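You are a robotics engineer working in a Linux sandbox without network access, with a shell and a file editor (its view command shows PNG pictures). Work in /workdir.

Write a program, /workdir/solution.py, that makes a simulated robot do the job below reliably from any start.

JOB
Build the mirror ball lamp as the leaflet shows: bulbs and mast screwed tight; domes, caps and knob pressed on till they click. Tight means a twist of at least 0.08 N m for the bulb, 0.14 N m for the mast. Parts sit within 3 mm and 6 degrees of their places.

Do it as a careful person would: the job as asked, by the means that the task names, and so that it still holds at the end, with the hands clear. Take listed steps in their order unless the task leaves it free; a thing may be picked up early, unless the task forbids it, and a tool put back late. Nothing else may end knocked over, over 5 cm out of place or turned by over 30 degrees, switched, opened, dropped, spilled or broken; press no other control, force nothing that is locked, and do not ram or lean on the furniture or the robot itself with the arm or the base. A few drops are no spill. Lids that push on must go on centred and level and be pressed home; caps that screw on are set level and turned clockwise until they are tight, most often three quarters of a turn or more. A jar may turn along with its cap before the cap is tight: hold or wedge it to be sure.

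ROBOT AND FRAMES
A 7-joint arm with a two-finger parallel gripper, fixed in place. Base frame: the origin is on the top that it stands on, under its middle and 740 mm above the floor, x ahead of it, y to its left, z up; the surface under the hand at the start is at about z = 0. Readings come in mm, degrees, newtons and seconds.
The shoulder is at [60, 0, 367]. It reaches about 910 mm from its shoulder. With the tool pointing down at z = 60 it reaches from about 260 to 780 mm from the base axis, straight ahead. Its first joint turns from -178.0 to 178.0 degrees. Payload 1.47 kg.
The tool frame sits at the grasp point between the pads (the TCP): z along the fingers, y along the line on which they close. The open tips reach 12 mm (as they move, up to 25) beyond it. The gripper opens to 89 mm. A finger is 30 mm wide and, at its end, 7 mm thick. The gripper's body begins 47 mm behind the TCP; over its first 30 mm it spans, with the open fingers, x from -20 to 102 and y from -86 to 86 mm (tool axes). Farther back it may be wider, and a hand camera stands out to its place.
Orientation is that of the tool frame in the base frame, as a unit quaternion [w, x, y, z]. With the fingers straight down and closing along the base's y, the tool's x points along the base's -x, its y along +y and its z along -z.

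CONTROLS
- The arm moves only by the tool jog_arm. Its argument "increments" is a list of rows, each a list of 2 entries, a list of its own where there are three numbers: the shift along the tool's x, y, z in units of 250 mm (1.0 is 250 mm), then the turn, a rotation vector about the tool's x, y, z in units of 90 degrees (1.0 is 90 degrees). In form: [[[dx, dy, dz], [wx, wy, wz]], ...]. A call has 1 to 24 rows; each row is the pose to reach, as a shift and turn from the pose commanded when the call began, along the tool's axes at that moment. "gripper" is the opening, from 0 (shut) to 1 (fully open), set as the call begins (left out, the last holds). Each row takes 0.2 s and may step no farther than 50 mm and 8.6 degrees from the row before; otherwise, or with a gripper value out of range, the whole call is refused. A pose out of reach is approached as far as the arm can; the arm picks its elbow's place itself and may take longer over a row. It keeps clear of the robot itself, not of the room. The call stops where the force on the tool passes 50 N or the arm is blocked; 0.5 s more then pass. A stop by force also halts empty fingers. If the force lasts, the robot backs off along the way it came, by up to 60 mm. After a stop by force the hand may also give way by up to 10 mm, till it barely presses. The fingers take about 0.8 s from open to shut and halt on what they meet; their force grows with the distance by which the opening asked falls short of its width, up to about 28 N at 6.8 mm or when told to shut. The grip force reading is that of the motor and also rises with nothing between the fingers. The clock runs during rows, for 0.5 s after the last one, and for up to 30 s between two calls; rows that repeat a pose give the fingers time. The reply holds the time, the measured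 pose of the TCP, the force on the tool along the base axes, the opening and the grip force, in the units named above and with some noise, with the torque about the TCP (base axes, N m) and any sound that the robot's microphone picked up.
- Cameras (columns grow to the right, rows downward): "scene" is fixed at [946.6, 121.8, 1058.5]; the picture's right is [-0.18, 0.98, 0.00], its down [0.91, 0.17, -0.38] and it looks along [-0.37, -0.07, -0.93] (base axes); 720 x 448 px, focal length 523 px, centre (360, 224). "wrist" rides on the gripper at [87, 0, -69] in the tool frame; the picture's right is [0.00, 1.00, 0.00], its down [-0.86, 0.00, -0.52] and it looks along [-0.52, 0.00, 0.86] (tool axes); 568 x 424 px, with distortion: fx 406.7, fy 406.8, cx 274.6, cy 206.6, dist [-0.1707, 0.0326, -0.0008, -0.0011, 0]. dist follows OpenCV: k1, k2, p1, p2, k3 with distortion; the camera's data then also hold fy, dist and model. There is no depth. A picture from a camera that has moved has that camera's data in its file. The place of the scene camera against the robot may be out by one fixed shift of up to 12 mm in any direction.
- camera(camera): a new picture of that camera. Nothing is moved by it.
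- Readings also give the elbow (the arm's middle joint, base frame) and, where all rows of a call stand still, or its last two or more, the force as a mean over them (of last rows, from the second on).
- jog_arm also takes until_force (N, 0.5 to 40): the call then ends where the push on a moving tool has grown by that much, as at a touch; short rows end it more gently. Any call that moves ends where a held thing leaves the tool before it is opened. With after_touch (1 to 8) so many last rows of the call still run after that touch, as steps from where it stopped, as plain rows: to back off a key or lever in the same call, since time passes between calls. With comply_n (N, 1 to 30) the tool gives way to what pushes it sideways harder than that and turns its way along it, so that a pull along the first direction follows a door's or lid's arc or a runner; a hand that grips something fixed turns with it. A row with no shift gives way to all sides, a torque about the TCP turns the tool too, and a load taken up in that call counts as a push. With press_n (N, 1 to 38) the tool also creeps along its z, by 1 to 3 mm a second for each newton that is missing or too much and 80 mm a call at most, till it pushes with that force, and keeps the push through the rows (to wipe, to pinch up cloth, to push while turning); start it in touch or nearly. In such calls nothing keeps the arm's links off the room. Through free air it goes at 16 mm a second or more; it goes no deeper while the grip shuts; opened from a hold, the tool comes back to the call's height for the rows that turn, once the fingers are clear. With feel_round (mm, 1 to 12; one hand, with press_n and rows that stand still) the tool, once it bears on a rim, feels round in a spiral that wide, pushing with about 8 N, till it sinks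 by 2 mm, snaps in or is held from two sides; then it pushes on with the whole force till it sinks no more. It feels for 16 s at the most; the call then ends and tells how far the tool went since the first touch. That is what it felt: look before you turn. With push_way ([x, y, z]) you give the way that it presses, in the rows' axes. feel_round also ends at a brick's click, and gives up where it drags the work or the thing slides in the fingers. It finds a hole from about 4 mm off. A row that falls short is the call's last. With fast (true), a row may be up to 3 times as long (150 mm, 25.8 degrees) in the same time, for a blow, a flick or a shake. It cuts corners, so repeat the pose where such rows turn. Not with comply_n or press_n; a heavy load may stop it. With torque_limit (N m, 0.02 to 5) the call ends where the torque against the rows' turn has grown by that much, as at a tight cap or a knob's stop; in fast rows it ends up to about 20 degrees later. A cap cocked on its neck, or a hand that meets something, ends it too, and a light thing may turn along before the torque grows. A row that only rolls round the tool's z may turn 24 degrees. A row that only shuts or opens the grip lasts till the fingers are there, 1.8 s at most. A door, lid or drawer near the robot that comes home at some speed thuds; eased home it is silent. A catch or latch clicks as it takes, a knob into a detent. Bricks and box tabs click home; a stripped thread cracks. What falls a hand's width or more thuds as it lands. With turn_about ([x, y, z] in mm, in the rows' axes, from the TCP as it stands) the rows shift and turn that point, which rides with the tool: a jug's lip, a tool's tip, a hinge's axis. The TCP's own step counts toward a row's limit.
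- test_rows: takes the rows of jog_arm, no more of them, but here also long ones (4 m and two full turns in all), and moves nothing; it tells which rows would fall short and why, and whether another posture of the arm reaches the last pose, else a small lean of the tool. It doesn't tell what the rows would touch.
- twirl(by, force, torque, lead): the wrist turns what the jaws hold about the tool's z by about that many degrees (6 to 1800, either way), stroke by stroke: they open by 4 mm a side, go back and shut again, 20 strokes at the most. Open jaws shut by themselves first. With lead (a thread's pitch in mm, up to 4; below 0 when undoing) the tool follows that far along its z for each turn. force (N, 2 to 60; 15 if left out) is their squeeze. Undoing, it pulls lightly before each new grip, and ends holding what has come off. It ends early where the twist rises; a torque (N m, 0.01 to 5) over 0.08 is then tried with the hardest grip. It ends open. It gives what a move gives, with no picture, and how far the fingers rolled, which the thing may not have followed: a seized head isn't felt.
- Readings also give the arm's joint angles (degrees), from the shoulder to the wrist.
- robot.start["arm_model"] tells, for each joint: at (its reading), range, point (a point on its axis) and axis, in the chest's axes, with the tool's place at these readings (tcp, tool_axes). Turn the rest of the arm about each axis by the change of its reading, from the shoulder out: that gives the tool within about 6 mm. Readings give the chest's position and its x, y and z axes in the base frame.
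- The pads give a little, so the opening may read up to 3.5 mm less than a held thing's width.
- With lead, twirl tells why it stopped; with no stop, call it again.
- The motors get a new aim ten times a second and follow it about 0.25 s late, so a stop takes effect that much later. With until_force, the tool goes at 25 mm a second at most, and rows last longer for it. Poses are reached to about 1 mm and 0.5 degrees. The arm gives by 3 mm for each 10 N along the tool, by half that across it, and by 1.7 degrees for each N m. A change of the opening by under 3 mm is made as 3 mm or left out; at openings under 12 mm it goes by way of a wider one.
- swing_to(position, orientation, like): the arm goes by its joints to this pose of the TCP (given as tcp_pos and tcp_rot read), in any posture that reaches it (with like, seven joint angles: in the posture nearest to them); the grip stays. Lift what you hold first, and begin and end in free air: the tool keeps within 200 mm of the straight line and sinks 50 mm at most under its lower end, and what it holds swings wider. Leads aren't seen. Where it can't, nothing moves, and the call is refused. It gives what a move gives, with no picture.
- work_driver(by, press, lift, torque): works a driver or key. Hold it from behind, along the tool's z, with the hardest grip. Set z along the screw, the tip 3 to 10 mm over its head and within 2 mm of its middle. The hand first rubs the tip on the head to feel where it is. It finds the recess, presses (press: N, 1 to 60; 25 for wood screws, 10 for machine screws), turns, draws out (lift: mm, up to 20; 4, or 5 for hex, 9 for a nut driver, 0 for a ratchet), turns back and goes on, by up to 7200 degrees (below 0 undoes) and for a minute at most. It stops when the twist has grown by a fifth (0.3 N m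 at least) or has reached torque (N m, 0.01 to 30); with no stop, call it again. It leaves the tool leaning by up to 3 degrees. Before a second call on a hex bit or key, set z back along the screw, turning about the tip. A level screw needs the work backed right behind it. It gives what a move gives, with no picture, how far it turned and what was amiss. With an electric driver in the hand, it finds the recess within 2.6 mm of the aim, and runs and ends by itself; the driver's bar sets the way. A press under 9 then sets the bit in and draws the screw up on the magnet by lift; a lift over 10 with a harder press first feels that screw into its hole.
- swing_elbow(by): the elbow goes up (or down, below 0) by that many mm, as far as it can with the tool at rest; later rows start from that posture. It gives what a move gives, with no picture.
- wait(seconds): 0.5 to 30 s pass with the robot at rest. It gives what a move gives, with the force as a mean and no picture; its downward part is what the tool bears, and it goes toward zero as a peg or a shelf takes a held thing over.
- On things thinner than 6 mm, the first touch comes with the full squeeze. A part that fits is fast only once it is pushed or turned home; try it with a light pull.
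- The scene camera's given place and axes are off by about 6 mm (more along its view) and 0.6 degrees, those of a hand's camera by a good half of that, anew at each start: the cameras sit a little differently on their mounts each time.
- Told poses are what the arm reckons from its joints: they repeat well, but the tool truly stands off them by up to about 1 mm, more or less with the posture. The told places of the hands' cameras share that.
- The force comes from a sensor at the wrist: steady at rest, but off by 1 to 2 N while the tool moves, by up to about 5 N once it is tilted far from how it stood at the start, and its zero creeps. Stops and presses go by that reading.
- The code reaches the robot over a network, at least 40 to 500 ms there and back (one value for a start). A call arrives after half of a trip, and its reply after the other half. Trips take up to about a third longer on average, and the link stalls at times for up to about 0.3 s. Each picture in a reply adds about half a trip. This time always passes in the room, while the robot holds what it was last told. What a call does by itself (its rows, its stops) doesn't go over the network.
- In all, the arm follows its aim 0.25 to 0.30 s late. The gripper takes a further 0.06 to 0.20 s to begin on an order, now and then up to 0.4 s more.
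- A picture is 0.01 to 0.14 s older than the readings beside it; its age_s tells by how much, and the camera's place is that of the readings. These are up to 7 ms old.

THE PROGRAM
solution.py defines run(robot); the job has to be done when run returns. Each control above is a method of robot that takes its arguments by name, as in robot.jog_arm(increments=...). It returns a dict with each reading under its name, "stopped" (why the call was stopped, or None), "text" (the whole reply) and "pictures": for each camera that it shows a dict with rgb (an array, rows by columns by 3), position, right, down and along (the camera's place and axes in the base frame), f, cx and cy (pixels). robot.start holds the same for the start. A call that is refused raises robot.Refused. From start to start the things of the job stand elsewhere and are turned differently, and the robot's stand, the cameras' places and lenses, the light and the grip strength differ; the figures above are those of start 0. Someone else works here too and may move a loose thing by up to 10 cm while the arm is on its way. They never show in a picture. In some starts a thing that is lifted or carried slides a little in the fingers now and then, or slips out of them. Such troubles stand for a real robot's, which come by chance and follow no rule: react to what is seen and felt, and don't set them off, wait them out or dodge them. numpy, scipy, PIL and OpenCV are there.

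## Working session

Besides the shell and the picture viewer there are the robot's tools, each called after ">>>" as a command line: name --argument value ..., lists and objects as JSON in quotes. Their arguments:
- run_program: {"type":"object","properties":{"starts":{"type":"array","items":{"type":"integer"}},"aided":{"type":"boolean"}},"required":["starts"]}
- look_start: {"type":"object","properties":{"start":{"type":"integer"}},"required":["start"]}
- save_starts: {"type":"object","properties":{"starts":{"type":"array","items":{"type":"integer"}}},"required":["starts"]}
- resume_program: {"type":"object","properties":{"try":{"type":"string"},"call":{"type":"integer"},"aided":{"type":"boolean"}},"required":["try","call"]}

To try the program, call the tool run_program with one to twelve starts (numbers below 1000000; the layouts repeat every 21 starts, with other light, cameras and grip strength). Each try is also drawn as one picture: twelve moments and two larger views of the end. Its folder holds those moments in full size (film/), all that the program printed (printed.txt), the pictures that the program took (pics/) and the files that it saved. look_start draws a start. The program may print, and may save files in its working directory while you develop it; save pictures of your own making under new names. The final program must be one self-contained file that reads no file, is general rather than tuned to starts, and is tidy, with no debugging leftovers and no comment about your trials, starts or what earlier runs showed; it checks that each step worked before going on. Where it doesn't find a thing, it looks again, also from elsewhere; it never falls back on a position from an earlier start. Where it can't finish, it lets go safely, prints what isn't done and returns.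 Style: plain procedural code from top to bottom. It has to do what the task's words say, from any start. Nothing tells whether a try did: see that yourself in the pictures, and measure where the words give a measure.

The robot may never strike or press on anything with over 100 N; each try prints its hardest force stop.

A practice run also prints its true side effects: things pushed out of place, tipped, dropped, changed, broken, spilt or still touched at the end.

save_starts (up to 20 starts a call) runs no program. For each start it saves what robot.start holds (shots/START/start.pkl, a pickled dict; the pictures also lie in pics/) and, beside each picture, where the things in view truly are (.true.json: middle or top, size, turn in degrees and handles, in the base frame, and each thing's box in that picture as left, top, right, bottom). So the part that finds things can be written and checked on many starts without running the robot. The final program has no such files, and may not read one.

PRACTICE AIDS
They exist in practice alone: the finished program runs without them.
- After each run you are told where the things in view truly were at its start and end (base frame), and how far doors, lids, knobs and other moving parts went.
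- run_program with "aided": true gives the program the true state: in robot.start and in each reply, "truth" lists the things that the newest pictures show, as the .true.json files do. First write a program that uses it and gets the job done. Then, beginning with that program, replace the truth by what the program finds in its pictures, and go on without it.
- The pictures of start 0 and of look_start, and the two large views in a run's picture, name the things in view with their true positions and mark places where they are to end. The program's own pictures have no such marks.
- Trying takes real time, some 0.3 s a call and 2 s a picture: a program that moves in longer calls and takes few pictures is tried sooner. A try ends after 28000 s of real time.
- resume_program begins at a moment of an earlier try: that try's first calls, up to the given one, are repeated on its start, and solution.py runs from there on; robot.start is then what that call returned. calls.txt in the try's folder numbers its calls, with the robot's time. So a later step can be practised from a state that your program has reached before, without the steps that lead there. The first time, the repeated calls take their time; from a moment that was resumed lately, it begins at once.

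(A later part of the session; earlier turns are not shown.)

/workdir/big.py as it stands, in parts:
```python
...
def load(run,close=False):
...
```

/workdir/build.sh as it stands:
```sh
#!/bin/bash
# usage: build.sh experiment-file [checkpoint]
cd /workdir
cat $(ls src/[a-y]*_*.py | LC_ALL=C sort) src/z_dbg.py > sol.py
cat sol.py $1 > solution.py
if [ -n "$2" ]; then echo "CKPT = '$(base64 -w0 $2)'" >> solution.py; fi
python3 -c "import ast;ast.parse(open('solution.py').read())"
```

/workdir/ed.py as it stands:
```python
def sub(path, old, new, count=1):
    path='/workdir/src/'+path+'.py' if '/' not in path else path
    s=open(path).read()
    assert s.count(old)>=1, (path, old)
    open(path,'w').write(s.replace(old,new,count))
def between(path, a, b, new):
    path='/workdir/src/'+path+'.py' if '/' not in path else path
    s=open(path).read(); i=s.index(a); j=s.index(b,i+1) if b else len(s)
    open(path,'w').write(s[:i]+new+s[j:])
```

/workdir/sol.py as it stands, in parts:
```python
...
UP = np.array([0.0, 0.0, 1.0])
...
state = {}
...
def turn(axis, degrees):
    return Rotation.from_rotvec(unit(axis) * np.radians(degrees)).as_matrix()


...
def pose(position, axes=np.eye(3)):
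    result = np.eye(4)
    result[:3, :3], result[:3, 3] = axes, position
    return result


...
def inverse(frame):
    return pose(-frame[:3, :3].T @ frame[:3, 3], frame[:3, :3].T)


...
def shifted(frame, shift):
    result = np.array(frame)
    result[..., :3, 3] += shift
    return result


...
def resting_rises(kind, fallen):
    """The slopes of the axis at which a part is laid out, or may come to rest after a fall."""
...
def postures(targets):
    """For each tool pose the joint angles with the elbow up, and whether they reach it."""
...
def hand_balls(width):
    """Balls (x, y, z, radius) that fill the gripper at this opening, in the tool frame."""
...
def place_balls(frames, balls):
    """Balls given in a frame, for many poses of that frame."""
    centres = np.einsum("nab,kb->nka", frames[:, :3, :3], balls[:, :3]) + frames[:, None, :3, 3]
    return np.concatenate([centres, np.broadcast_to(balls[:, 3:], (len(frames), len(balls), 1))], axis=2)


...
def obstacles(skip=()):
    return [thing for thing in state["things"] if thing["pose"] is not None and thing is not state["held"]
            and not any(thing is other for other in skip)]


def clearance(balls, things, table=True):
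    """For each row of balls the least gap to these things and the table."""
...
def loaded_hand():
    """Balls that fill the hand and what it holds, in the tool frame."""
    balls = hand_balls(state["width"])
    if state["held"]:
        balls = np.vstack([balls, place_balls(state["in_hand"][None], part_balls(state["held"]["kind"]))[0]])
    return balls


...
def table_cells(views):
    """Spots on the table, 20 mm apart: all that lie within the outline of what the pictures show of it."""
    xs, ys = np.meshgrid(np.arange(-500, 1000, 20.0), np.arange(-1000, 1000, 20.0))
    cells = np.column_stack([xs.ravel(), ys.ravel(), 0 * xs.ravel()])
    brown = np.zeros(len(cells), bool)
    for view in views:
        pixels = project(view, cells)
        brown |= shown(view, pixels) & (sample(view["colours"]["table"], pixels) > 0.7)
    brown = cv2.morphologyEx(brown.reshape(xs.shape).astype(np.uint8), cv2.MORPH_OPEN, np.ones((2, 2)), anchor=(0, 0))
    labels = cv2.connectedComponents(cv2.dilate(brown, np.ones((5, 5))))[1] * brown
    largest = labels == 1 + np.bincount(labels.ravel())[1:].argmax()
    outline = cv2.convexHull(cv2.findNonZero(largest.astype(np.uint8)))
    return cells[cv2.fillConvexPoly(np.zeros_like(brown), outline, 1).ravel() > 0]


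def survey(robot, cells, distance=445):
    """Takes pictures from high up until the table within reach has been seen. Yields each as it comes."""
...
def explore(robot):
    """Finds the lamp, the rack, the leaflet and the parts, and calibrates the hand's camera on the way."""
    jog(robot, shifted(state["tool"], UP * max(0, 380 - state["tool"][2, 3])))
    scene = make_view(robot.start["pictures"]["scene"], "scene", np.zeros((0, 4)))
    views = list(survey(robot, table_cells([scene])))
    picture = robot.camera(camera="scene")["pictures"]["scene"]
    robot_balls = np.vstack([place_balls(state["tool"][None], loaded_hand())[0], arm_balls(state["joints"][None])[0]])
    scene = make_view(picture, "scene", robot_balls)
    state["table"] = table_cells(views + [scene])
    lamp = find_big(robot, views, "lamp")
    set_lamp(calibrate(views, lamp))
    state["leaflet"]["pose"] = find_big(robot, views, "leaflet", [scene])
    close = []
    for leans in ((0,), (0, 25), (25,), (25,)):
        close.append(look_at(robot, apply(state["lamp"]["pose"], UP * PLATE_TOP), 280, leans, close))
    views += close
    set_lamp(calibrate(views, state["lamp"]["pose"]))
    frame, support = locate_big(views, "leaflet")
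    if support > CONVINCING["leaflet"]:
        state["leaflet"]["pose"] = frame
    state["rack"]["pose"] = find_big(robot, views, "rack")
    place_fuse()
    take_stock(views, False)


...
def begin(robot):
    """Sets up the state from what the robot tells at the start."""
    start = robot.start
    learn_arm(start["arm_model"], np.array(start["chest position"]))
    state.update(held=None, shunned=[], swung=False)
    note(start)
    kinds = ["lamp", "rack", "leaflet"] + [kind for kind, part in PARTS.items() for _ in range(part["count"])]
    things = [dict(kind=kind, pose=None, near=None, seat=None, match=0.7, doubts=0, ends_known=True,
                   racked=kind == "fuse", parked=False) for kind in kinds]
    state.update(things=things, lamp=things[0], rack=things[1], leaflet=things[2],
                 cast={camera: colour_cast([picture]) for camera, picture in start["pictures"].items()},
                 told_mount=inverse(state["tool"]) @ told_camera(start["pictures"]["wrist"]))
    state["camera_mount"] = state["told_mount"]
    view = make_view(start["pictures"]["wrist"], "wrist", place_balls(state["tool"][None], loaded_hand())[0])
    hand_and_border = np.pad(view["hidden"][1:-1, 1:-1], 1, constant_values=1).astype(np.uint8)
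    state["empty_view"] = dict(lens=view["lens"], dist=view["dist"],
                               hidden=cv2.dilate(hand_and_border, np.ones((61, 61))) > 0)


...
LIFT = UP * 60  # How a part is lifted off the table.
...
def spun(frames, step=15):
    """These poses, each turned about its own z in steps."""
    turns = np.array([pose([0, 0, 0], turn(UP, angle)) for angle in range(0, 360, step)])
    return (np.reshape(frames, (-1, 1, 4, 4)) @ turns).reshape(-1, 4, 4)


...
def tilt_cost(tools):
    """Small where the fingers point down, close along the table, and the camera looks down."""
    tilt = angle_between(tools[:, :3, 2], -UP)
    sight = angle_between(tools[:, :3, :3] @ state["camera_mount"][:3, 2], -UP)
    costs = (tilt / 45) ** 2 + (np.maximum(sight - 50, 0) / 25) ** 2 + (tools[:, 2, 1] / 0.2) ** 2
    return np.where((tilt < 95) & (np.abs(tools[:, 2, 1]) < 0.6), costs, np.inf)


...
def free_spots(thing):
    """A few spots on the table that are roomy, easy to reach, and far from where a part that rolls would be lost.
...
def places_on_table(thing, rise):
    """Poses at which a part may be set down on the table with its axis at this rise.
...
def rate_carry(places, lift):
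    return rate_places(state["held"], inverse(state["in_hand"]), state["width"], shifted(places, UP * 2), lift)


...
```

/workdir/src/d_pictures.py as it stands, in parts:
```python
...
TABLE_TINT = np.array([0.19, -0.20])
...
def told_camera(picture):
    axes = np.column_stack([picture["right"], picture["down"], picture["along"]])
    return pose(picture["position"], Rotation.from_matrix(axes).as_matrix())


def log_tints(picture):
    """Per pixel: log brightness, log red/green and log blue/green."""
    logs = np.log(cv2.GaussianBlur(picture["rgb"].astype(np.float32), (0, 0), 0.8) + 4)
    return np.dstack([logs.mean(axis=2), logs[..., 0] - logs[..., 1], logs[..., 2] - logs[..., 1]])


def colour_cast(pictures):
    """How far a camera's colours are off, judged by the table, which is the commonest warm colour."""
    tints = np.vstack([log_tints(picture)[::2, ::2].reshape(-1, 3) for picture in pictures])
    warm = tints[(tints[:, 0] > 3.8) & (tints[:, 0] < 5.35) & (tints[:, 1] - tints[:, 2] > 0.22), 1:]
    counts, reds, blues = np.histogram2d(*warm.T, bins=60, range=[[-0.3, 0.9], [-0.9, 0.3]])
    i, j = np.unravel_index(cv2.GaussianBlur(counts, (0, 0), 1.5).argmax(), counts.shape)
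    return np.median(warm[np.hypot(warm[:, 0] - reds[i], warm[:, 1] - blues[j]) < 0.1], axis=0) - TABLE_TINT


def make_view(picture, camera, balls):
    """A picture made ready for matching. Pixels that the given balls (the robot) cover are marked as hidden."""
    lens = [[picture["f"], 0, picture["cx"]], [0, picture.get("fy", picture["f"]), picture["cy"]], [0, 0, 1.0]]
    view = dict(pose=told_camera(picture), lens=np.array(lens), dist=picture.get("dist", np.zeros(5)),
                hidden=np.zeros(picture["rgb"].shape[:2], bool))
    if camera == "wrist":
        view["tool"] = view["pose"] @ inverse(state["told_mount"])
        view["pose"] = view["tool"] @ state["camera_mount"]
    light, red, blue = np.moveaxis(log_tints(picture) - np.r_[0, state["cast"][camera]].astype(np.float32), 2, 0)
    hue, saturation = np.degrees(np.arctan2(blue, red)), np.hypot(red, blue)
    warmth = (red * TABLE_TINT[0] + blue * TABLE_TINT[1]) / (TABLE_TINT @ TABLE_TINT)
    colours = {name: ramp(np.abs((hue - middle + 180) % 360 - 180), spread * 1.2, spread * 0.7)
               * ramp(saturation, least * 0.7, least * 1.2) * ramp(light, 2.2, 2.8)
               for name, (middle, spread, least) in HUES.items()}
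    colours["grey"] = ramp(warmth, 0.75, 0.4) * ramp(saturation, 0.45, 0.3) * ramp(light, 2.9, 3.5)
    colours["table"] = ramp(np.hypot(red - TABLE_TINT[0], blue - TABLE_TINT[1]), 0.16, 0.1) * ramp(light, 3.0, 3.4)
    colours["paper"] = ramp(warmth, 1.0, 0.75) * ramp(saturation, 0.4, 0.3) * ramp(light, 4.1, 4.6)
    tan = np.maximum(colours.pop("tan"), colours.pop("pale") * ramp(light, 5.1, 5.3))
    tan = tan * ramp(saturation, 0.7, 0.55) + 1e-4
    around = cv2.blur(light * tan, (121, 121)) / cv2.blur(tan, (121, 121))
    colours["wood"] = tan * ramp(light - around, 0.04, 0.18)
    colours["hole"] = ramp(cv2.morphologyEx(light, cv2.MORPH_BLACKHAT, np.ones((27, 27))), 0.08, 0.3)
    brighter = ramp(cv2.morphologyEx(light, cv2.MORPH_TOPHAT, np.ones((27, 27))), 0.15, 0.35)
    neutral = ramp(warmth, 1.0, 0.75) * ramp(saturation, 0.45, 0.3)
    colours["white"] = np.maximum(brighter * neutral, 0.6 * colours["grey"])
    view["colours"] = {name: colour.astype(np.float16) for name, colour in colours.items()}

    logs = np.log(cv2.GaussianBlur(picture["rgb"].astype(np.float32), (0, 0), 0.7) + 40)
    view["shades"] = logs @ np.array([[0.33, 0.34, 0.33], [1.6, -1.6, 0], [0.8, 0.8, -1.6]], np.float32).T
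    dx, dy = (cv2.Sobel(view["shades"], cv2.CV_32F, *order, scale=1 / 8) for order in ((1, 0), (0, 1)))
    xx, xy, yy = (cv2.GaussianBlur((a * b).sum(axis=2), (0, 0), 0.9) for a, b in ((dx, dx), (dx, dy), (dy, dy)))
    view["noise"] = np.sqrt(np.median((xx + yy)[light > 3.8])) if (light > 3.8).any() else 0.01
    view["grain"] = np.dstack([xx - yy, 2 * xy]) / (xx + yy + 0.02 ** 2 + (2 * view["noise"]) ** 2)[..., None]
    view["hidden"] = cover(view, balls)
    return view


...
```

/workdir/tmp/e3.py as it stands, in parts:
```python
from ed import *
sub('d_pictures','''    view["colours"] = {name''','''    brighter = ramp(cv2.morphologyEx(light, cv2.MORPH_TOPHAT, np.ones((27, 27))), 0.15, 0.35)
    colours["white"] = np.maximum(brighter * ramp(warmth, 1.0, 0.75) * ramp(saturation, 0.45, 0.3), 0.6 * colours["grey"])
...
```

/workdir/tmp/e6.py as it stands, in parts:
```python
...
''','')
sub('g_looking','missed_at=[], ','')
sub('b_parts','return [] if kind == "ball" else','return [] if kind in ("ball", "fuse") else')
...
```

```bash
cd /workdir; export PYTHONPATH=.:$PYTHONPATH; cat > tmp/e1.py <<'EOF'
from ed import *
between('d_pictures', 'def colour_cast(pictures):', '    hue, saturation = np.degrees(', '''def colour_cast(pictures):
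    """How far a camera's colours are off, judged by the table, which is the warmest of the common colours."""
    tints = np.vstack([log_tints(picture)[::2, ::2].reshape(-1, 3) for picture in pictures])
    casts, steps = tints[(tints[:, 0] > 3.8) & (tints[:, 0] < 5.35), 1:] - TABLE_TINT, np.linspace(-0.6, 0.6, 61)
    counts = cv2.GaussianBlur(np.histogram2d(*casts.T, bins=(steps, steps))[0], (0, 0), 2.0)
    common = steps[np.argwhere((counts == cv2.dilate(counts, np.ones((5, 5)))) & (counts >= 0.3 * counts.max()))]
    warmest = common[(common @ TABLE_TINT).argmax()]
    return np.median(casts[np.linalg.norm(casts - warmest, axis=1) < 0.1], axis=0)


def colour_maps(picture, cast):
    """For each named colour, how surely each pixel has it."""
    light, red, blue = np.moveaxis(log_tints(picture) - np.r_[0, cast].astype(np.float32), 2, 0)
''')
sub('d_pictures', '''    view["colours"] = {name: colour.astype(np.float16) for name, colour in colours.items()}

''', '''    return {name: colour.astype(np.float16) for name, colour in colours.items()}


def make_view(picture, camera, balls):
    """A picture made ready for matching. Pixels that the given balls (the robot) cover are marked as hidden."""
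    lens = [[picture["f"], 0, picture["cx"]], [0, picture.get("fy", picture["f"]), picture["cy"]], [0, 0, 1.0]]
    view = dict(rgb=picture["rgb"], pose=told_camera(picture), lens=np.array(lens),
                dist=picture.get("dist", np.zeros(5)), hidden=np.zeros(picture["rgb"].shape[:2], bool),
                colours=colour_maps(picture, state["cast"][camera]))
    if camera == "wrist":
        view["tool"] = view["pose"] @ inverse(state["told_mount"])
        view["pose"] = view["tool"] @ state["camera_mount"]
''')
sub('d_pictures', '''    view["noise"] = np.sqrt(np.median((xx + yy)[light > 3.8])) if (light > 3.8).any() else 0.01
''', '''    lit = log_tints(picture)[..., 0] > 3.8
    view["noise"] = np.sqrt(np.median((xx + yy)[lit])) if lit.any() else 0.01
''')
sub('g_looking', '''    views = list(survey(robot, table_cells([scene])))
''', '''    views = list(survey(robot, table_cells([scene])))
    state["cast"]["wrist"] = colour_cast(views)
    for view in views:
        view["colours"] = colour_maps(view, state["cast"]["wrist"])
''')
sub('g_looking', '''                 cast={camera: colour_cast([picture]) for camera, picture in start["pictures"].items()},
''', '''                 cast=dict(scene=colour_cast([start["pictures"]["scene"]]), wrist=np.zeros(2)),
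''')
sub('g_looking', '''    labels = cv2.connectedComponents(''', '''    if not brown.any():
        return cells
    labels = cv2.connectedComponents(''')
sub('g_looking', '''"""Spots on the table, 20 mm apart: all that lie within the outline of what the pictures show of it."""''', '''"""Spots 20 mm apart: those within the outline of what the pictures show of the table, or all if they show none."""''')
EOF
python3 tmp/e1.py; sed -n 20,70p src/d_pictures.py; cat src/j_building.py
```

```text
    logs = np.log(cv2.GaussianBlur(picture["rgb"].astype(np.float32), (0, 0), 0.8) + 4)
    return np.dstack([logs.mean(axis=2), logs[..., 0] - logs[..., 1], logs[..., 2] - logs[..., 1]])


def colour_cast(pictures):
    """How far a camera's colours are off, judged by the table, which is the warmest of the common colours."""
    tints = np.vstack([log_tints(picture)[::2, ::2].reshape(-1, 3) for picture in pictures])
    casts, steps = tints[(tints[:, 0] > 3.8) & (tints[:, 0] < 5.35), 1:] - TABLE_TINT, np.linspace(-0.6, 0.6, 61)
    counts = cv2.GaussianBlur(np.histogram2d(*casts.T, bins=(steps, steps))[0], (0, 0), 2.0)
    common = steps[np.argwhere((counts == cv2.dilate(counts, np.ones((5, 5)))) & (counts >= 0.3 * counts.max()))]
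    warmest = common[(common @ TABLE_TINT).argmax()]
    return np.median(casts[np.linalg.norm(casts - warmest, axis=1) < 0.1], axis=0)


def colour_maps(picture, cast):
    """For each named colour, how surely each pixel has it."""
    light, red, blue = np.moveaxis(log_tints(picture) - np.r_[0, cast].astype(np.float32), 2, 0)
    hue, saturation = np.degrees(np.arctan2(blue, red)), np.hypot(red, blue)
    warmth = (red * TABLE_TINT[0] + blue * TABLE_TINT[1]) / (TABLE_TINT @ TABLE_TINT)
    colours = {name: ramp(np.abs((hue - middle + 180) % 360 - 180), spread * 1.2, spread * 0.7)
               * ramp(saturation, least * 0.7, least * 1.2) * ramp(light, 2.2, 2.8)
               for name, (middle, spread, least) in HUES.items()}
    colours["grey"] = ramp(warmth, 0.75, 0.4) * ramp(saturation, 0.45, 0.3) * ramp(light, 2.9, 3.5)
    colours["table"] = ramp(np.hypot(red - TABLE_TINT[0], blue - TABLE_TINT[1]), 0.16, 0.1) * ramp(light, 3.0, 3.4)
    colours["paper"] = ramp(warmth, 1.0, 0.75) * ramp(saturation, 0.4, 0.3) * ramp(light, 4.1, 4.6)
    tan = np.maximum(colours.pop("tan"), colours.pop("pale") * ramp(light, 5.1, 5.3))
    tan = tan * ramp(saturation, 0.7, 0.55) + 1e-4
    around = cv2.blur(light * tan, (121, 121)) / cv2.blur(tan, (121, 121))
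    colours["wood"] = tan * ramp(light - around, 0.04, 0.18)
    colours["hole"] = ramp(cv2.morphologyEx(light, cv2.MORPH_BLACKHAT, np.ones((27, 27))), 0.08, 0.3)
    brighter = ramp(cv2.morphologyEx(light, cv2.MORPH_TOPHAT, np.ones((27, 27))), 0.15, 0.35)
    neutral = ramp(warmth, 1.0, 0.75) * ramp(saturation, 0.45, 0.3)
    colours["white"] = np.maximum(brighter * neutral, 0.6 * colours["grey"])
    return {name: colour.astype(np.float16) for name, colour in colours.items()}


def make_view(picture, camera, balls):
    """A picture made ready for matching. Pixels that the given balls (the robot) cover are marked as hidden."""
    lens = [[picture["f"], 0, picture["cx"]], [0, picture.get("fy", picture["f"]), picture["cy"]], [0, 0, 1.0]]
    view = dict(rgb=picture["rgb"], pose=told_camera(picture), lens=np.array(lens),
                dist=picture.get("dist", np.zeros(5)), hidden=np.zeros(picture["rgb"].shape[:2], bool),
                colours=colour_maps(picture, state["cast"][camera]))
    if camera == "wrist":
        view["tool"] = view["pose"] @ inverse(state["told_mount"])
        view["pose"] = view["tool"] @ state["camera_mount"]
    logs = np.log(cv2.GaussianBlur(picture["rgb"].astype(np.float32), (0, 0), 0.7) + 40)
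    view["shades"] = logs @ np.array([[0.33, 0.34, 0.33], [1.6, -1.6, 0], [0.8, 0.8, -1.6]], np.float32).T
    dx, dy = (cv2.Sobel(view["shades"], cv2.CV_32F, *order, scale=1 / 8) for order in ((1, 0), (0, 1)))
    xx, xy, yy = (cv2.GaussianBlur((a * b).sum(axis=2), (0, 0), 0.9) for a, b in ((dx, dx), (dx, dy), (dy, dy)))
    lit = log_tints(picture)[..., 0] > 3.8
    view["noise"] = np.sqrt(np.median((xx + yy)[lit])) if lit.any() else 0.01
# ---------------------------------------------------------------- setting parts on the lamp

SCREWED = ("bulb", "mast")
# Twists on the mast in N m: the one aimed at, and what will do if the fingers slip first. Both are well over tight.
MAST_TWIST, LEAST_MAST_TWIST = 0.26, 0.21


def fetch(robot, kind, spot):
    """Takes a part of this kind in a grip that serves to set it on the lamp."""
    for moves in range(5):
        if all(thing["pose"] is None for thing in loose(kind)):
            find_part(robot, loose(kind)[0])
        things = [thing for thing in loose(kind) if thing["pose"] is not None]
        things = [thing for thing in things if strayed(thing)] or things
        reachable = [thing for thing in things if distance_out(thing) < OUT_OF_REACH]
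        for thing in reachable:
            if not thing["ends_known"]:
                inspect(robot, thing)
        plan = cheapest(plan_grasp(thing, *places_on_lamp(kind, spot))
                        for thing in reachable if not toppled_ball(thing))
        dbg('=====', kind, plan_text(plan), distance_out(things[0]))  # DBG
        easy = EASY + 6 * moves
        if plan["cost"] < easy or not rearrange(robot, reachable, plan["cost"] - 2, easy):
            if plan is not NO_PLAN:
                return take(robot, plan)
            if distance_out(things[0]) > WITHIN_REACH and kind != "mast" and loose("mast"):
                rake_in(robot, things[0])
            elif not clear_round(robot, things[0]):
                break
    lose(things[0])
    raise Trouble(f"there is no way to take the {kind}")


def foot_height():
    return apply(inverse(state["lamp"]["pose"]), state["held"]["pose"][:3, 3])[2]


def press(robot, force, **options):
    """Pushes straight down with this force."""
    way = (-UP @ state["tool"][:3, :3]).tolist()
    return note(robot.jog_arm(increments=[[[0, 0, 0], [0, 0, 0]]] * 8, press_n=force, push_way=way, **options))


def holds_fast(robot, unloaded):
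    """Tries the held part with a light pull. Tells whether the lamp holds it."""
    ease(robot, unloaded, 1)
    height = foot_height()
    for _ in range(10):
        if foot_height() > height + 3 or (state["force"] - unloaded)[2] < -3:
            break
        jog(robot, shifted(state["tool"], UP * 0.8), hold=1)
    fast = (state["force"] - unloaded)[2] < -3
    dbg('pull', foot_height() - height, state["force"] - unloaded, 'fast', fast)  # DBG
    ease(robot, unloaded)
    return fast


def lower(robot, unloaded):
    """Lowers the held part onto its place, feeling for the way where it meets a rim. Tells whether it went on.

    A bulb is in its socket as soon as it is low enough, unless it was dragged aside and so tilted in the fingers.
    """
    bulb, start = state["held"]["kind"] == "bulb", state["tool"]
    meets, low, end = PARTS[state["held"]["kind"]]["way"]
    bottom, enough, felt = low - 6 * (low < end + 10), low + min(meets - low, 12) / 2, False
    for _ in range(8):
        height = foot_height()
        stopped = jog(robot, shifted(state["tool"], UP * (bottom - height)), step=2 if meets < low + 30 else 4,
                      until_force=6)["stopped"]
        ease(robot, unloaded, 2 * bool(stopped))
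        dbg('down', foot(), state["force"] - unloaded)  # DBG
        if not stopped or foot_height() < (enough if bulb else low + 2):
            break
        if foot_height() > height - 1:
            if felt:
                break
            if foot_height() < low + 7 and holds_fast(robot, unloaded):
                return True
            felt = press(robot, 8, feel_round=4)
            ease(robot, unloaded, 2)
            dbg('felt', foot(), state["force"] - unloaded)  # DBG
    return foot_height() < enough and not (bulb and np.linalg.norm((state["tool"] - start)[:2, 3]) > 3)


def click(robot, unloaded):
    """Presses the held part on, harder and harder, till a light pull shows that it is fast."""
    for force in (15, 24, 33):
        press(robot, force)
        dbg('press', force, foot(), state["force"] - unloaded)  # DBG
        if holds_fast(robot, unloaded):
            return True
    return False


def leave_on_lamp(robot, spot, height):
    """Lets the held part go, and notes it as sitting at this height."""
    thing = state["held"]
    let_go(robot)
    thing["seat"] = pose([*spot, height])
    set_lamp(state["lamp"]["pose"])


def hover(robot, spot):
    """Brings the held part close over its place, with the lamp and the part's seat in the fingers freshly measured."""
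    kind, looked = state["held"]["kind"], False
    for _ in range(5):
        carry(robot, *places_on_lamp(kind, spot))
        DBG['tag'] = 'hover ' + kind  # DBG
        view = take_view(robot)
        seen = refit_lamp(view)
        if seen is False or seen is None and not looked:
            find_lamp(robot)
            looked = True
        elif refit_held(view) < 6:
            return settle(robot, aim(state["lamp"]["pose"] @ pose([*spot, PARTS[kind]["way"][0] + 7])))
    raise Trouble(f"the {kind} can't be brought over its place")


def set_on(robot, spot):
    """Carries the held part to the lamp, sets it on its place and lets it go.

    A bulb gets one try in each grip, since a miss tilts it between the fingers.
    """
    kind = state["held"]["kind"]
    meets, low, end = PARTS[kind]["way"]
    for _ in range(1 if kind == "bulb" else 3):
        hover(robot, spot)
        unloaded = rest(robot)[0]
        if lower(robot, unloaded) and (not PARTS[kind].get("clicks") or click(robot, unloaded)):
            break
        lifted = shifted(state["tool"], UP * (meets + 30 - foot_height()))
        stuck = jog(robot, lifted, step=2 if meets < low + 30 else 4, until_force=6)["stopped"]
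        if stuck and holds_fast(robot, unloaded):
            break
    else:
        raise Trouble(f"the {kind} does not go on")
    leave_on_lamp(robot, spot, low if kind in SCREWED else end)


def press_again(robot, thing):
    """Takes a part that sits on its place and presses it till it is fast."""
    plan = plan_grasp(thing, spun(thing["pose"]), LIFT)
    if plan is NO_PLAN:
        raise Trouble(f"there is no way to press the {thing['kind']} on")
    fast = click(robot, grasp(robot, plan)[0])
    leave_on_lamp(robot, thing["seat"][:2, 3], thing["seat"][2, 3])
    if not fast:
        raise Trouble(f"the {thing['kind']} does not click")


def twirl_from_above(robot, thing, height, **options):
    """Takes a loosely set part from above, with the finger tips at this height of it, and screws it in."""
    width = 2 * radius_of(thing["kind"], height + 3)
    grasps = spun(pose([0, 0, height + tip_depth(width)], turn([0, 1, 0], 180)))
    joints, costs = rate(thing["pose"] @ grasps, width, width + 14, obstacles([thing]), UP * 40)
    if not np.isfinite(costs.min()):
        raise Trouble(f"there is no way to turn the {thing['kind']}")
    best = (costs + np.abs(joints[:, 2] - state["joints"]).max(axis=1) / 400).argmin()
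    set_opening(robot, width + 14)
    approach(robot, thing, joints[best, 2])
    try:
        reach_in(robot, thing["pose"] @ grasps[best])
        top = state["tool"][2, 3]  # DBG
        reply = note(robot.twirl(**options))
        dbg('twirled', top - state["tool"][2, 3])  # DBG
    finally:
        draw_back(robot)
    thing["seat"][2, 3] = PARTS[thing["kind"]]["way"][2]
    set_lamp(state["lamp"]["pose"])
    return reply


def screw_bulb(robot, bulb):
    reply = twirl_from_above(robot, bulb, 28.5, by=1800, force=15, torque=0.2, lead=3)
    if "torque asked for" not in str(reply["stopped"]):
        raise Trouble("the bulb did not become tight")


def tighten_nut(robot, mast):
    """One stroke on the mast's nut, in small steps that feel the twist. Tells whether it became tight."""
    plan = plan_grasp(mast, spun(mast["pose"]), LIFT, MAST_NUT)
    dbg('nut', plan_text(plan))  # DBG
    if plan is NO_PLAN:
        raise Trouble("there is no way to take the mast's nut")
    force, torque = grasp(robot, plan)
    twists, axis = [0.0] * 3, mast["pose"][:3, 3]
    for _ in range(14):
        ahead = pose(axis, turn(UP, -8)) @ pose(-axis) @ state["tool"]
        gap = clearance(place_balls(ahead[None], hand_balls(plan["width"] + 11)), obstacles())[0]
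        if twists[-1] > MAST_TWIST or gap < 2:
            break
        row = [[0, 0, 0], (-UP @ state["tool"][:3, :3] * 3 / 90).tolist()]
        note(robot.jog_arm(increments=[row] * 3, turn_about=apply(inverse(state["tool"]), axis).tolist()))
        lever = (state["tool"][:3, 3] - axis) / 1000
        twists.append((state["torque"] - torque + np.cross(lever, state["force"] - force))[2])
        dbg('twist', twists[-1], state["force"] - force)  # DBG
    leave_on_lamp(robot, STUD, mast["seat"][2, 3])
    return twists[-1] > MAST_TWIST or np.convolve(twists, np.ones(4) / 4).max() > LEAST_MAST_TWIST


def screw_mast(robot, mast):
    """Runs the mast down by its rod, then tightens it by its nut."""
    twirl_from_above(robot, mast, 135, by=1440, force=15, lead=1)
    if not any(tighten_nut(robot, mast) for _ in range(3)):
        raise Trouble("the mast did not become tight")


def fell_home(robot, thing, spot):
    """Whether a part that was lost near its place is seen to sit on it."""
    kind = thing["kind"]
    if np.linalg.norm((thing["near"] - apply(state["lamp"]["pose"], [*spot, 0]))[:2]) < 40 and not seated(kind, spot):
        for height in PARTS[kind]["way"][2:0:-1][:1 + (kind in SCREWED)]:
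            if seen_seated(robot, kind, pose([*spot, height])):
                thing["seat"] = pose([*spot, height])
                set_lamp(state["lamp"]["pose"])
                return True
    return False


def do_step(robot, kind, spot):
    """One step of the leaflet. After a trouble it frees the hand, looks again and goes on from where things are."""
    state["shunned"] = []
    dbg_checkpoint(f'before {state.get("done", 0)} {kind}')  # DBG
    for attempt in range(20):
        try:
            if thing := state["held"]:
                put_aside(robot)
                lose(thing)
            for thing in loose():
                lost = thing["pose"] is None and thing["near"] is not None
                if lost and not (thing["kind"] == kind and fell_home(robot, thing, spot)):
                    find_part(robot, thing)
            if not seated(kind, spot):
                for thing in loose():
                    if kind == "mast" and thing["kind"] != "mast" and attempt < 10:
                        bring_near(robot, thing)
                fetch(robot, kind, spot)
                set_on(robot, spot)
            elif PARTS[kind].get("clicks"):
                press_again(robot, seated(kind, spot))
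            if kind in SCREWED:
                (screw_bulb if kind == "bulb" else screw_mast)(robot, seated(kind, spot))
            check_seated(robot, seated(kind, spot))
            return True
        except (Trouble, robot.Refused) as trouble:
            print(f"{kind}: {trouble}")
            dbg('TROUBLE', trouble)  # DBG
            dbg_checkpoint('trouble')  # DBG
    return False


def stand_clear(robot):
    """Sets down what is still in the hand, straight below if there is no other way, and takes the hand away."""
    try:
        if state["held"]:
            put_aside(robot)
    except (Trouble, robot.Refused) as trouble:
        print(trouble)
    try:
        if state["held"]:
            jog(robot, shifted(state["tool"], -UP * state["tool"][2, 3]), step=5, until_force=5)
            let_go(robot)
        if state["lamp"]["pose"] is not None:
            look_at(robot, apply(state["lamp"]["pose"], UP * 100), 400)
    except (Trouble, robot.Refused) as trouble:
        print(trouble)


def run(robot):
    robot = Counting(robot)  # DBG
    begin(robot) if not dbg_restore(robot) else note(robot.start)  # DBG:    begin(robot)
    done = state.get("done", 0)  # DBG:    done = 0
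    try:
        explore(robot) if 'CKPT' not in globals() else None  # DBG:        explore(robot)
        while done < len(STEPS) and do_step(robot, *STEPS[done]):
            done += 1
            state["done"] = done  # DBG
    except (Trouble, robot.Refused) as trouble:
        print(trouble)
    dbg_checkpoint('end')  # DBG
    stand_clear(robot)
    print("Not done: " + ", ".join(kind for kind, _ in STEPS[done:]) if STEPS[done:] else "The lamp is built.")
```

```bash
cd /workdir; export PYTHONPATH=.:$PYTHONPATH; grep -n "no way to set" -B40 runs/049_start230/dbg.txt | head -70 | cut -c1-220; ls runs/049_start230 | tr '\n' ' '
```

```text
157-368|701 ===== bulb c5.8/sl70/tilt22/o18 514.4
158-372|708 refit bulb [-1.2,-0.2,0.0] turn 1.1 score 0.85 of 0.75 err -
159-377|718 grip bulb 25.6 expected 25.6 F [-0.3,0.1,0.1]
160-378|719 carry 3.7
161-387|731 lamp [-0.8,-0.38,-0.78] edges 0.95 share 0.23 1
162-387|731 held bulb foot [-0.3,0.43,0.16] turn 0.08 [0.69,0.59,0.59,0.59,0.52,0.49,0.36,0.13] err -
163-393|740    . z 108.2 F [-1.4,0.5,0.5] T [0.01,0.01,-0.07] w 25.6 {'stopped': 'row 8: touch'}
164-393|740 down [70.2,-54.7,61.7] [-0.7,0.1,0.8]
165-394|742    . z 107.7 F [-1.8,0.7,-0.4] T [0.01,0.05,-0.06] w 25.6 {'stopped': 'row 3: touch'}
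166-396|744 down [69.6,-54.2,60.1] [-1.4,1.1,0.3]
167-397|746    . z 101.9 F [-4.3,1.7,1.0] T [0.04,-0.03,0.0] w 25.6 {'stopped': 'row 4: touch'}
168-400|749 down [69.0,-54.5,55.4] [-1.3,0.5,2.8]
169-406|757 lamp [0.34,0.16,0.13] edges 0.97 share 0.31 1
170-406|757 seated bulb [0.16,0.13,-0.03] [0.62,0.91,1.0] err -
171-409|824    . z 105.2 F [-0.2,-0.1,0.1] T [0.03,-0.03,0.01] w 38.4 {'stopped': 'the twist at the wrist rose to the torque asked for','fingers rolled': 889.0,'strokes': 7}
172-409|824 twirled 4.1
173-411|826 lamp [0.13,-0.58,0.55] edges 0.94 share 0.43 1
174-411|826 seated bulb [0.2,-0.17,0.14] [0.79,0.91,1.0] err -
175-411|826 checkpoint before 10 bulb
176-411|826 ===== bulb c7.3/sl90/tilt2/o18 753.5
177-415|834 refit bulb [-0.59,0.84,-0.01] turn 2.4 score 0.76 of 0.75 err -
178-421|844 grip bulb 25.6 expected 25.6 F [-0.2,-0.3,0.2]
179-422|846 carry 5.4
180-435|861 lamp [-0.95,0.32,-0.69] edges 0.9 share 0.23 1
181-435|861 held bulb foot [-0.69,0.05,-0.23] turn 0.28 [0.75,0.64,0.64,0.18,0.41,0.34,0.33,0.14] err -
182-441|871    . z 101.4 F [-2.1,0.8,-0.7] T [0.03,0.08,-0.1] w 25.6 {'stopped': 'row 8: touch'}
183-447|879 down [-70.6,-54.9,57.9] [0.3,0.6,0.1]
184-453|887 lamp [0.88,0.26,0.68] edges 0.96 share 0.28 1
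185-453|887 seated bulb [0.18,0.39,-0.14] [0.6,0.97,1.0] err -
186-459|957    . z 102.9 F [-0.2,0.0,0.2] T [0.01,-0.02,0.01] w 38.4 {'stopped': 'the twist at the wrist rose to the torque asked for','fingers rolled': 924.0,'strokes': 7}
187-459|957 twirled 6.1
188-461|959 lamp [0.04,-0.62,-0.13] edges 0.94 share 0.47 1
189-461|959 seated bulb [0.03,-0.3,0.15] [0.76,1.0,1.0] err -
190-461|959 checkpoint before 11 mast
191-465|966 refit yellow dome [-2.6,0.3,-0.1] turn 0.21 score 0.72 of 0.65 err -
192-465|966 near yellow dome 882.9
193-465|966 rearrange c11.3/sl90/tilt30/o9 (0,2.5,9,np.float64(50.0),0.0)
194-468|1003 refit yellow dome [-0.38,-0.05,-0.06] turn 0.52 score 0.89 of 0.65 err -
195-473|1012 grip yellow dome 49.6 expected 50.0 F [-0.7,0.1,0.1]
196-474|1014 carry inf
197:474|1014 TROUBLE there is no way to set the yellow dome down
198-474|1014 checkpoint trouble
199-474|1014 carry inf
200:474|1014 TROUBLE there is no way to set the yellow dome down
201-474|1014 checkpoint trouble
202-474|1014 carry inf
203:474|1014 TROUBLE there is no way to set the yellow dome down
204-474|1014 checkpoint trouble
205-474|1014 carry inf
206:474|1014 TROUBLE there is no way to set the yellow dome down
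207-474|1014 checkpoint trouble
208-474|1014 carry inf
209:474|1014 TROUBLE there is no way to set the yellow dome down
210-474|1014 checkpoint trouble
211-474|1014 carry inf
212:474|1014 TROUBLE there is no way to set the yellow dome down
213-474|1014 checkpoint trouble
214-474|1014 carry inf
215:474|1014 TROUBLE there is no way to set the yellow dome down
216-474|1014 checkpoint trouble
217-474|1014 carry inf
218:474|1014 TROUBLE there is no way to set the yellow dome down
219-474|1014 checkpoint trouble
220-474|1014 carry inf
221:474|1014 TROUBLE there is no way to set the yellow dome down
222-474|1014 checkpoint trouble
223-474|1014 carry inf
224:474|1014 TROUBLE there is no way to set the yellow dome down
225-474|1014 checkpoint trouble
226-474|1014 carry inf
calls.txt ckpt_107.pkl ckpt_155.pkl ckpt_182.pkl ckpt_211.pkl ckpt_239.pkl ckpt_261.pkl ckpt_28.pkl ckpt_316.pkl ckpt_368.pkl ckpt_411.pkl ckpt_461.pkl ckpt_474.pkl ckpt_59.pkl dbg.txt film film.png pics printed.txt solution.py views.pkl 
```

```bash
cd /workdir; export PYTHONPATH=.:$PYTHONPATH; ./build.sh empty.py; cp bak/final_047.py solution.py; cat > tmp/t_230.py <<'EOF'
import pickle, numpy as np, time
import sol as s
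from sol import *
n, st = pickle.load(open("runs/049_start230/ckpt_474.pkl", "rb"))
state.update(st)
thing = state["held"]
print(thing["kind"], np.round(state["in_hand"], 2), state["width"], np.round(state["tool"], 2))
print("spots", free_spots(thing), [ (t["kind"], np.round(t["pose"][:3,3])) for t in state["things"] if t["pose"] is not None and t["seat"] is None])
rises = resting_rises(thing["kind"], True)[:2]
print(rises)
for rise in rises:
    places = places_on_table(thing, rise)
    tools = shifted(places, UP*2) @ inverse(state["in_hand"])
    print(rise, len(places), "tilt", np.round(np.sort(tilt_cost(tools))[:6], 1))
    balls = place_balls(tools, np.vstack([hand_balls(state["width"]), hand_balls(state["width"] + 11)]))
    low = (balls[..., 2] - balls[..., 3]).min(axis=1)
    gaps = clearance(balls, obstacles([thing]), table=False)
    ok = np.isfinite(tilt_cost(tools))
    print(np.round(low[ok], 1), np.round(gaps[ok], 1), postures(tools[ok])[1], rate_carry(places, LIFT)[1].min())
height = loaded_hand()[:, 2:].sum(axis=1).max() + 1
places = spun([pose(spot + UP * height, turn([0, 1, 0], 180)) for spot in free_spots(thing)]) @ state["in_hand"]
print(height, rate_carry(places, LIFT)[1].min())
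tools = places @ inverse(state["in_hand"])
balls = place_balls(tools, np.vstack([hand_balls(state["width"]), hand_balls(state["width"] + 11)]))
print(np.round((balls[..., 2] - balls[..., 3]).min(axis=1),1), np.round(clearance(balls, obstacles([thing]), table=False)), postures(tools)[1])
EOF
python3 tmp/t_230.py
```

```text
yellow dome [[-0.000e+00 -1.000e-02  1.000e+00 -1.209e+01]
 [ 0.000e+00  1.000e+00  1.000e-02  0.000e+00]
 [-1.000e+00  0.000e+00 -0.000e+00  1.659e+01]
 [ 0.000e+00  0.000e+00  0.000e+00  1.000e+00]] 49.6 [[ 5.000e-02  8.600e-01  5.000e-01  8.577e+02]
 [ 1.000e+00 -5.000e-02 -3.000e-02 -1.721e+02]
 [-0.000e+00  5.000e-01 -8.700e-01  9.890e+01]
 [ 0.000e+00  0.000e+00  0.000e+00  1.000e+00]]
spots [array([ 140., -220.,    0.]), array([  40., -240.,    0.])] [('lamp', array([ 501., -152.,    0.])), ('rack', array([ 616., -326.,    0.])), ('leaflet', array([401.,  42.,   5.])), ('mast', array([658.,  19.,  17.])), ('blue dome', array([ 280., -166.,   25.])), ('green dome', array([ 222., -292.,   25.])), ('yellow dome', array([ 865., -185.,   85.])), ('red dome', array([323., -31.,  -0.])), ('collar', array([ 720., -343.,    0.])), ('ball', array([ 709., -148.,   -0.])), ('top cap', array([714., -57.,   0.]))]
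[90, 0]
90 48 tilt [4.1 4.1 4.1 4.1 4.1 4.1]
[-43.9 -43.9 -43.9 -43.9 -43.9 -43.9 -43.9 -43.9 -43.9 -43.9 -43.9 -43.9
 -43.9 -43.9 -43.9 -43.9 -43.9 -43.9 -43.9 -43.9 -43.9 -43.9 -43.9 -43.9
 -43.9 -43.9 -43.9 -43.9 -43.9 -43.9 -43.9 -43.9 -43.9 -43.9 -43.9 -43.9
 -43.9 -43.9 -43.9 -43.9 -43.9 -43.9 -43.9 -43.9 -43.9 -43.9 -43.9 -43.9] [-10.7 -31.1 -39.2 -26.9   8.4  28.8  45.5  69.1  80.   80.   80.   80.
  80.   78.1  71.9  66.   44.3  21.2   6.1 -11.2 -27.6 -48.9 -50.5 -27.2
 -10.8  21.8  36.   46.4  80.   80.   80.   80.   80.   80.   80.   80.
  80.   80.   80.   80.   80.   80.   80.   80.   62.1  14.  -12.1   4.9] [ True  True  True  True  True  True  True  True  True  True  True  True
 False False False False False False False  True  True  True  True  True
  True  True  True  True  True  True  True  True  True  True  True False
 False False False False False  True  True  True  True  True  True  True] inf
0 48 tilt [0. 0. 0. 0. 0. 0.]
[20.6 20.6 20.6 20.6 20.6 20.6 20.6 20.6 20.6 20.6 20.6 20.6 20.6 20.6
 20.6 20.6 20.6 20.6 20.6 20.6 20.6 20.6 20.6 20.6] [79.5 73.3 52.7 49.1 51.3 65.8 50.1 48.2 61.1 78.3 68.  64.8 80.  80.
 80.  80.  80.  80.  80.  80.  80.  80.  80.  80. ] [ True  True  True  True  True  True  True  True  True False False False
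  True  True  True  True  True  True  True  True  True  True  True  True] inf
42.587750484718754 inf
[19.6 19.6 19.6 19.6 19.6 19.6 19.6 19.6 19.6 19.6 19.6 19.6 19.6 19.6
 19.6 19.6 19.6 19.6 19.6 19.6 19.6 19.6 19.6 19.6 19.6 19.6 19.6 19.6
 19.6 19.6 19.6 19.6 19.6 19.6 19.6 19.6 19.6 19.6 19.6 19.6 19.6 19.6
 19.6 19.6 19.6 19.6 19.6 19.6] [74. 80. 80. 80. 75. 67. 62. 58. 53. 53. 58. 67. 74. 63. 55. 54. 60. 67.
 62. 58. 53. 53. 58. 67. 80. 80. 80. 80. 80. 80. 80. 80. 80. 80. 80. 80.
 80. 80. 80. 80. 80. 80. 80. 80. 80. 80. 80. 80.] [ True  True  True  True  True  True  True  True  True  True  True  True
  True  True  True  True  True  True  True  True  True  True  True  True
  True  True  True  True  True  True  True  True  True  True  True  True
  True  True  True  True  True  True  True  True  True  True  True  True]
```

```bash
cd /workdir; export PYTHONPATH=.:$PYTHONPATH; cat src/c_room.py; grep -n "LEAFLET" src/b_parts.py src/a_head.py; grep -n "no way to take" -B28 runs/049_start226/dbg.txt | head -60 | cut -c1-200
```

```text
# ---------------------------------------------------------------- the room: how far things are from the robot

FAR = 80.0  # Distances beyond this are not told apart.
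LAMP_POSTS = [(spot, radius, top) for spot in SOCKETS.values() for radius, top in ((11, SOCKET_TOP), (22, 48))]
LAMP_POSTS += [(HOLDER, 8, 55), (SHAFT, 3, 55), (STUD, 3, 60), (STUD, 16, 48)]


def outside(beyond):
    """The distance to a solid, from how far a point lies beyond each of its faces."""
    return np.linalg.norm(np.maximum(beyond, 0), axis=-1) + np.minimum(beyond.max(axis=-1), 0)


def to_box(points, middle, half):
    return outside(np.abs(points - middle) - half)


def to_post(points, spot, radius, top):
    return outside(np.column_stack([np.linalg.norm(points[:, :2] - spot, axis=1) - radius, points[:, 2] - top]))


def distance_to(kind, points):
    """From points in a thing's own frame to its surface; below 0 inside."""
    if kind == "lamp":
        plate = to_box(points, (0, 0, 0), (*PLATE_HALF, PLATE_TOP))
        return np.min([plate] + [to_post(points, *post) for post in LAMP_POSTS], axis=0)
    if kind == "rack":
        return to_box(points, (RACK_MIDDLE, 0, 0), (*RACK_HALF, RACK_TOP))
    if kind == "leaflet":
        face = points @ unit([0, -LEAFLET_TOP, LEAFLET_BACK])
        return np.maximum(to_box(points, (0, 100, 0), (LEAFLET_HALF_WIDTH, 100, LEAFLET_TOP)), face) - 3
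    corners = np.array([(0, 0)] + PARTS[kind]["outline"] + [(0, length_of(kind))], float)
    spots, sides = np.column_stack([np.hypot(points[:, 0], points[:, 1]), points[:, 2]]), np.diff(corners, axis=0)
    offsets = spots[:, None] - corners[:-1]
    along = np.clip((offsets * sides).sum(axis=2) / (sides ** 2).sum(axis=1), 0, 1)
    distance = np.linalg.norm(offsets - along[..., None] * sides, axis=2).min(axis=1)
    return np.where(spots[:, 0] < radius_of(kind, spots[:, 1]), -distance, distance)


def bounds_of(kind):
    """A ball round the thing, in its own frame."""
    if kind in PARTS:
        return np.array([0, 0, length_of(kind) / 2]), np.hypot(length_of(kind) / 2, radius_of(kind))
    return {"lamp": ([0, 0, 20], 150), "rack": ([RACK_MIDDLE, 0, 0], 146), "leaflet": ([0, 100, 130], 270)}[kind]


def part_balls(kind):
    """Balls along a part's axis that fill it, in its own frame."""
    heights = np.linspace(0.5, length_of(kind) - 0.5, int(length_of(kind) / 9) + 2)
    radii = radius_of(kind, heights)
    if kind == "ball":
        return np.array([(0, 0, 38, 39), (0, 0, 82, 12)], float)
    inset = np.minimum(0.6 * radii, length_of(kind) / 2)
    return np.column_stack([0 * heights, 0 * heights, np.clip(heights, inset, length_of(kind) - inset), radii])


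def obstacles(skip=()):
    return [thing for thing in state["things"] if thing["pose"] is not None and thing is not state["held"]
            and not any(thing is other for other in skip)]


def clearance(balls, things, table=True):
    """For each row of balls the least gap to these things and the table."""
    centres, radii = balls[..., :3].reshape(-1, 3), balls[..., 3].ravel()
    gaps = np.minimum(centres[:, 2] - radii, FAR) if table else np.full(len(radii), FAR)
    for thing in things:
        middle, size = bounds_of(thing["kind"])
        near = np.linalg.norm(centres - apply(thing["pose"], middle), axis=1) - size - radii < gaps
        local = apply(inverse(thing["pose"]), centres[near])
        gaps[near] = np.minimum(gaps[near], distance_to(thing["kind"], local) - radii[near])
    return gaps.reshape(balls.shape[:-1]).min(axis=-1)


def stand_clearance(balls):
    """The same for the robot's own stand and column."""
    centres = balls[..., :3].reshape(-1, 3)
    distance = np.min([to_box(centres, (*STAND_MIDDLE, 80), (*STAND_HALF, 21)), to_post(centres, (0, 0), 102, 70),
                       to_post(centres, (0, 0), 85, 450), to_post(centres, STAND_POLE, 30, 2000)], axis=0)
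    return (distance.reshape(balls.shape[:-1]) - balls[..., 3]).min(axis=-1)


def loaded_hand():
    """Balls that fill the hand and what it holds, in the tool frame."""
    balls = hand_balls(state["width"])
    if state["held"]:
        balls = np.vstack([balls, place_balls(state["in_hand"][None], part_balls(state["held"]["kind"]))[0]])
    return balls


def arm_clearance(joints, things):
    """How free the arm is of these things and the table. It keeps farther off its own column and the pole."""
    balls = arm_balls(joints)
    pole = np.linalg.norm(balls[..., :2] - STAND_POLE, axis=2) - balls[..., 3]
    forearm = balls[:, state["link_balls"][:, 0] > 4]
    return np.min([clearance(balls, things), pole.min(axis=1) - 62, stand_clearance(forearm) - 32], axis=0)


def posture_clearance(joints):
    """How free the whole robot stands at these joint angles. Until the leaflet is found, it may be anywhere."""
    hand = place_balls(tool_poses(joints), loaded_hand())
    pole = np.linalg.norm(hand[..., :2] - STAND_POLE, axis=2) - hand[..., 3]
    gaps = np.min([clearance(hand, obstacles()), stand_clearance(hand), pole.min(axis=1) - 65,
                   arm_clearance(joints, obstacles())], axis=0)
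    if state["leaflet"]["pose"] is None:
        balls = np.concatenate([hand, arm_balls(joints)], axis=1)
        gaps = np.minimum(gaps, (balls[..., 2] - balls[..., 3]).min(axis=1) - LEAFLET_TOP)
    return gaps


src/b_parts.py:60:LEAFLET_HALF_WIDTH, LEAFLET_BACK, LEAFLET_TOP = 211.0, 149.0, 259.0
271-629|1341 held blue dome foot [0.15,-0.94,0.38] turn 0.23 [0.98,0.88,0.77,0.45,0.81,0.84,0.45,0.79] err -
272-635|1352    . z 99.0 F [-0.1,-0.2,0.0] T [-0.02,0.02,0.01] w 50.0 {'stopped': 'row 20: touch'}
273-641|1359 down [-69.2,54.6,41.9] [-0.4,-1.5,0.1]
274-642|1362    . z 93.2 F [-5.4,-4.9,14.4] T [-0.3,0.13,0.0] w 50.0 {'heard': 'snap'}
275-642|1362 press 15 [-69.2,54.3,39.6] [-5.6,-5.2,14.4]
276-652|1374 pull -0.01 [1.9,2.3,-5.5] fast True
277-657|1379 lamp [-0.12,-0.24,-0.34] edges 0.92 share 0.28 1
278-657|1379 seated blue dome [-0.15,0.47,0.15] [0.76,0.84,1.0] err -
279-657|1379 checkpoint before 13 green dome
280-657|1379 ===== green dome c4.2/sl-30/tilt30/o18 233.3
281-661|1390 refit green dome [-0.56,0.08,0.07] turn 0.16 score 0.68 of 0.44 err -
282-668|1402 grip green dome 50.3 expected 50.0 F [0.1,0.3,0.3]
283-669|1403 carry 1.7
284-680|1414 lamp [0.4,-0.62,0.28] edges 0.92 share 0.28 1
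285-680|1414 held green dome foot [-0.36,-0.55,0.71] turn 0.28 [1.0,0.9,0.6,0.5,0.9,0.9,0.6,0.3] err -
286-683|1422    . z 94.4 F [-0.2,-0.2,1.6] T [-0.09,0.04,0.04] w 50.3 {'stopped': 'row 20: touch'}
287-683|1422 down [69.5,54.5,41.5] [-0.5,-0.4,1.6]
288-684|1425 press 15 [69.6,54.4,41.1] [-6.5,-3.1,15.8]
289-693|1435 pull 3.2 [0.2,0.1,0.2] fast False
290-694|1437    . z 92.5 F [-9.9,-4.6,23.4] T [-0.14,0.37,0.07] w 50.3 {'heard': 'snap'}
291-694|1437 press 24 [69.2,54.0,39.7] [-10.2,-4.8,23.4]
292-702|1446 pull 0.0 [4.7,3.1,-3.1] fast True
293-706|1450 lamp [-0.3,-0.03,0.14] edges 0.89 share 0.29 1
294-706|1450 seated green dome [-0.49,-0.53,-0.12] [0.72,0.87,1.0] err -
295-706|1450 checkpoint before 14 yellow dome
296-706|1450 ===== yellow dome NONE 721.6
297-706|1450 rearrange NONE (0,0,14,57.8,0.0)
298-706|1450 rearrange NONE (0,0,14,57.8,0.0)
299:706|1450 TROUBLE there is no way to take the yellow dome
300-706|1450 checkpoint trouble
301-711|1465 assign yellow dome [0.6] [445.4,568.3,25.0] err -
302-718|1475 close yellow dome 0.83 [445.0,568.3,24.9] err -
303-718|1475 found yellow dome 0.83 [445.0,568.3,24.9] err -
304-718|1475 ===== yellow dome NONE 721.8
305-718|1475 rearrange NONE (0,0,14,57.8,0.0)
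306-718|1475 rearrange NONE (0,0,14,57.8,0.0)
307:718|1475 TROUBLE there is no way to take the yellow dome
308-718|1475 checkpoint trouble
309-723|1488 assign yellow dome [0.58] [444.6,568.7,25.0] err -
310-730|1498 close yellow dome 0.8 [445.0,568.3,25.0] err -
311-730|1498 found yellow dome 0.8 [445.0,568.3,25.0] err -
312-730|1498 ===== yellow dome NONE 721.8
313-730|1498 rearrange NONE (0,0,14,57.8,0.0)
314-730|1498 rearrange NONE (0,0,14,57.8,0.0)
315:730|1498 TROUBLE there is no way to take the yellow dome
316-730|1498 checkpoint trouble
317-735|1512 assign yellow dome [0.58] [444.5,568.9,25.0] err -
318-742|1524 close yellow dome 0.79 [445.0,568.5,25.0] err -
319-742|1524 found yellow dome 0.79 [445.0,568.5,25.0] err -
320-742|1524 ===== yellow dome NONE 722.0
321-742|1524 rearrange NONE (0,0,14,57.8,0.0)
322-742|1524 rearrange NONE (0,0,14,57.8,0.0)
323:742|1524 TROUBLE there is no way to take the yellow dome
324-742|1524 checkpoint trouble
325-747|1537 assign yellow dome [0.58] [445.1,568.6,25.0] err -
326-753|1546 close yellow dome 0.78 [445.3,568.6,25.0] err -
327-753|1546 found yellow dome 0.78 [445.3,568.6,25.0] err -
328-753|1546 ===== yellow dome NONE 722.2
329-753|1546 rearrange NONE (0,0,14,57.8,0.0)
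330-753|1546 rearrange NONE (0,0,14,57.8,0.0)
```

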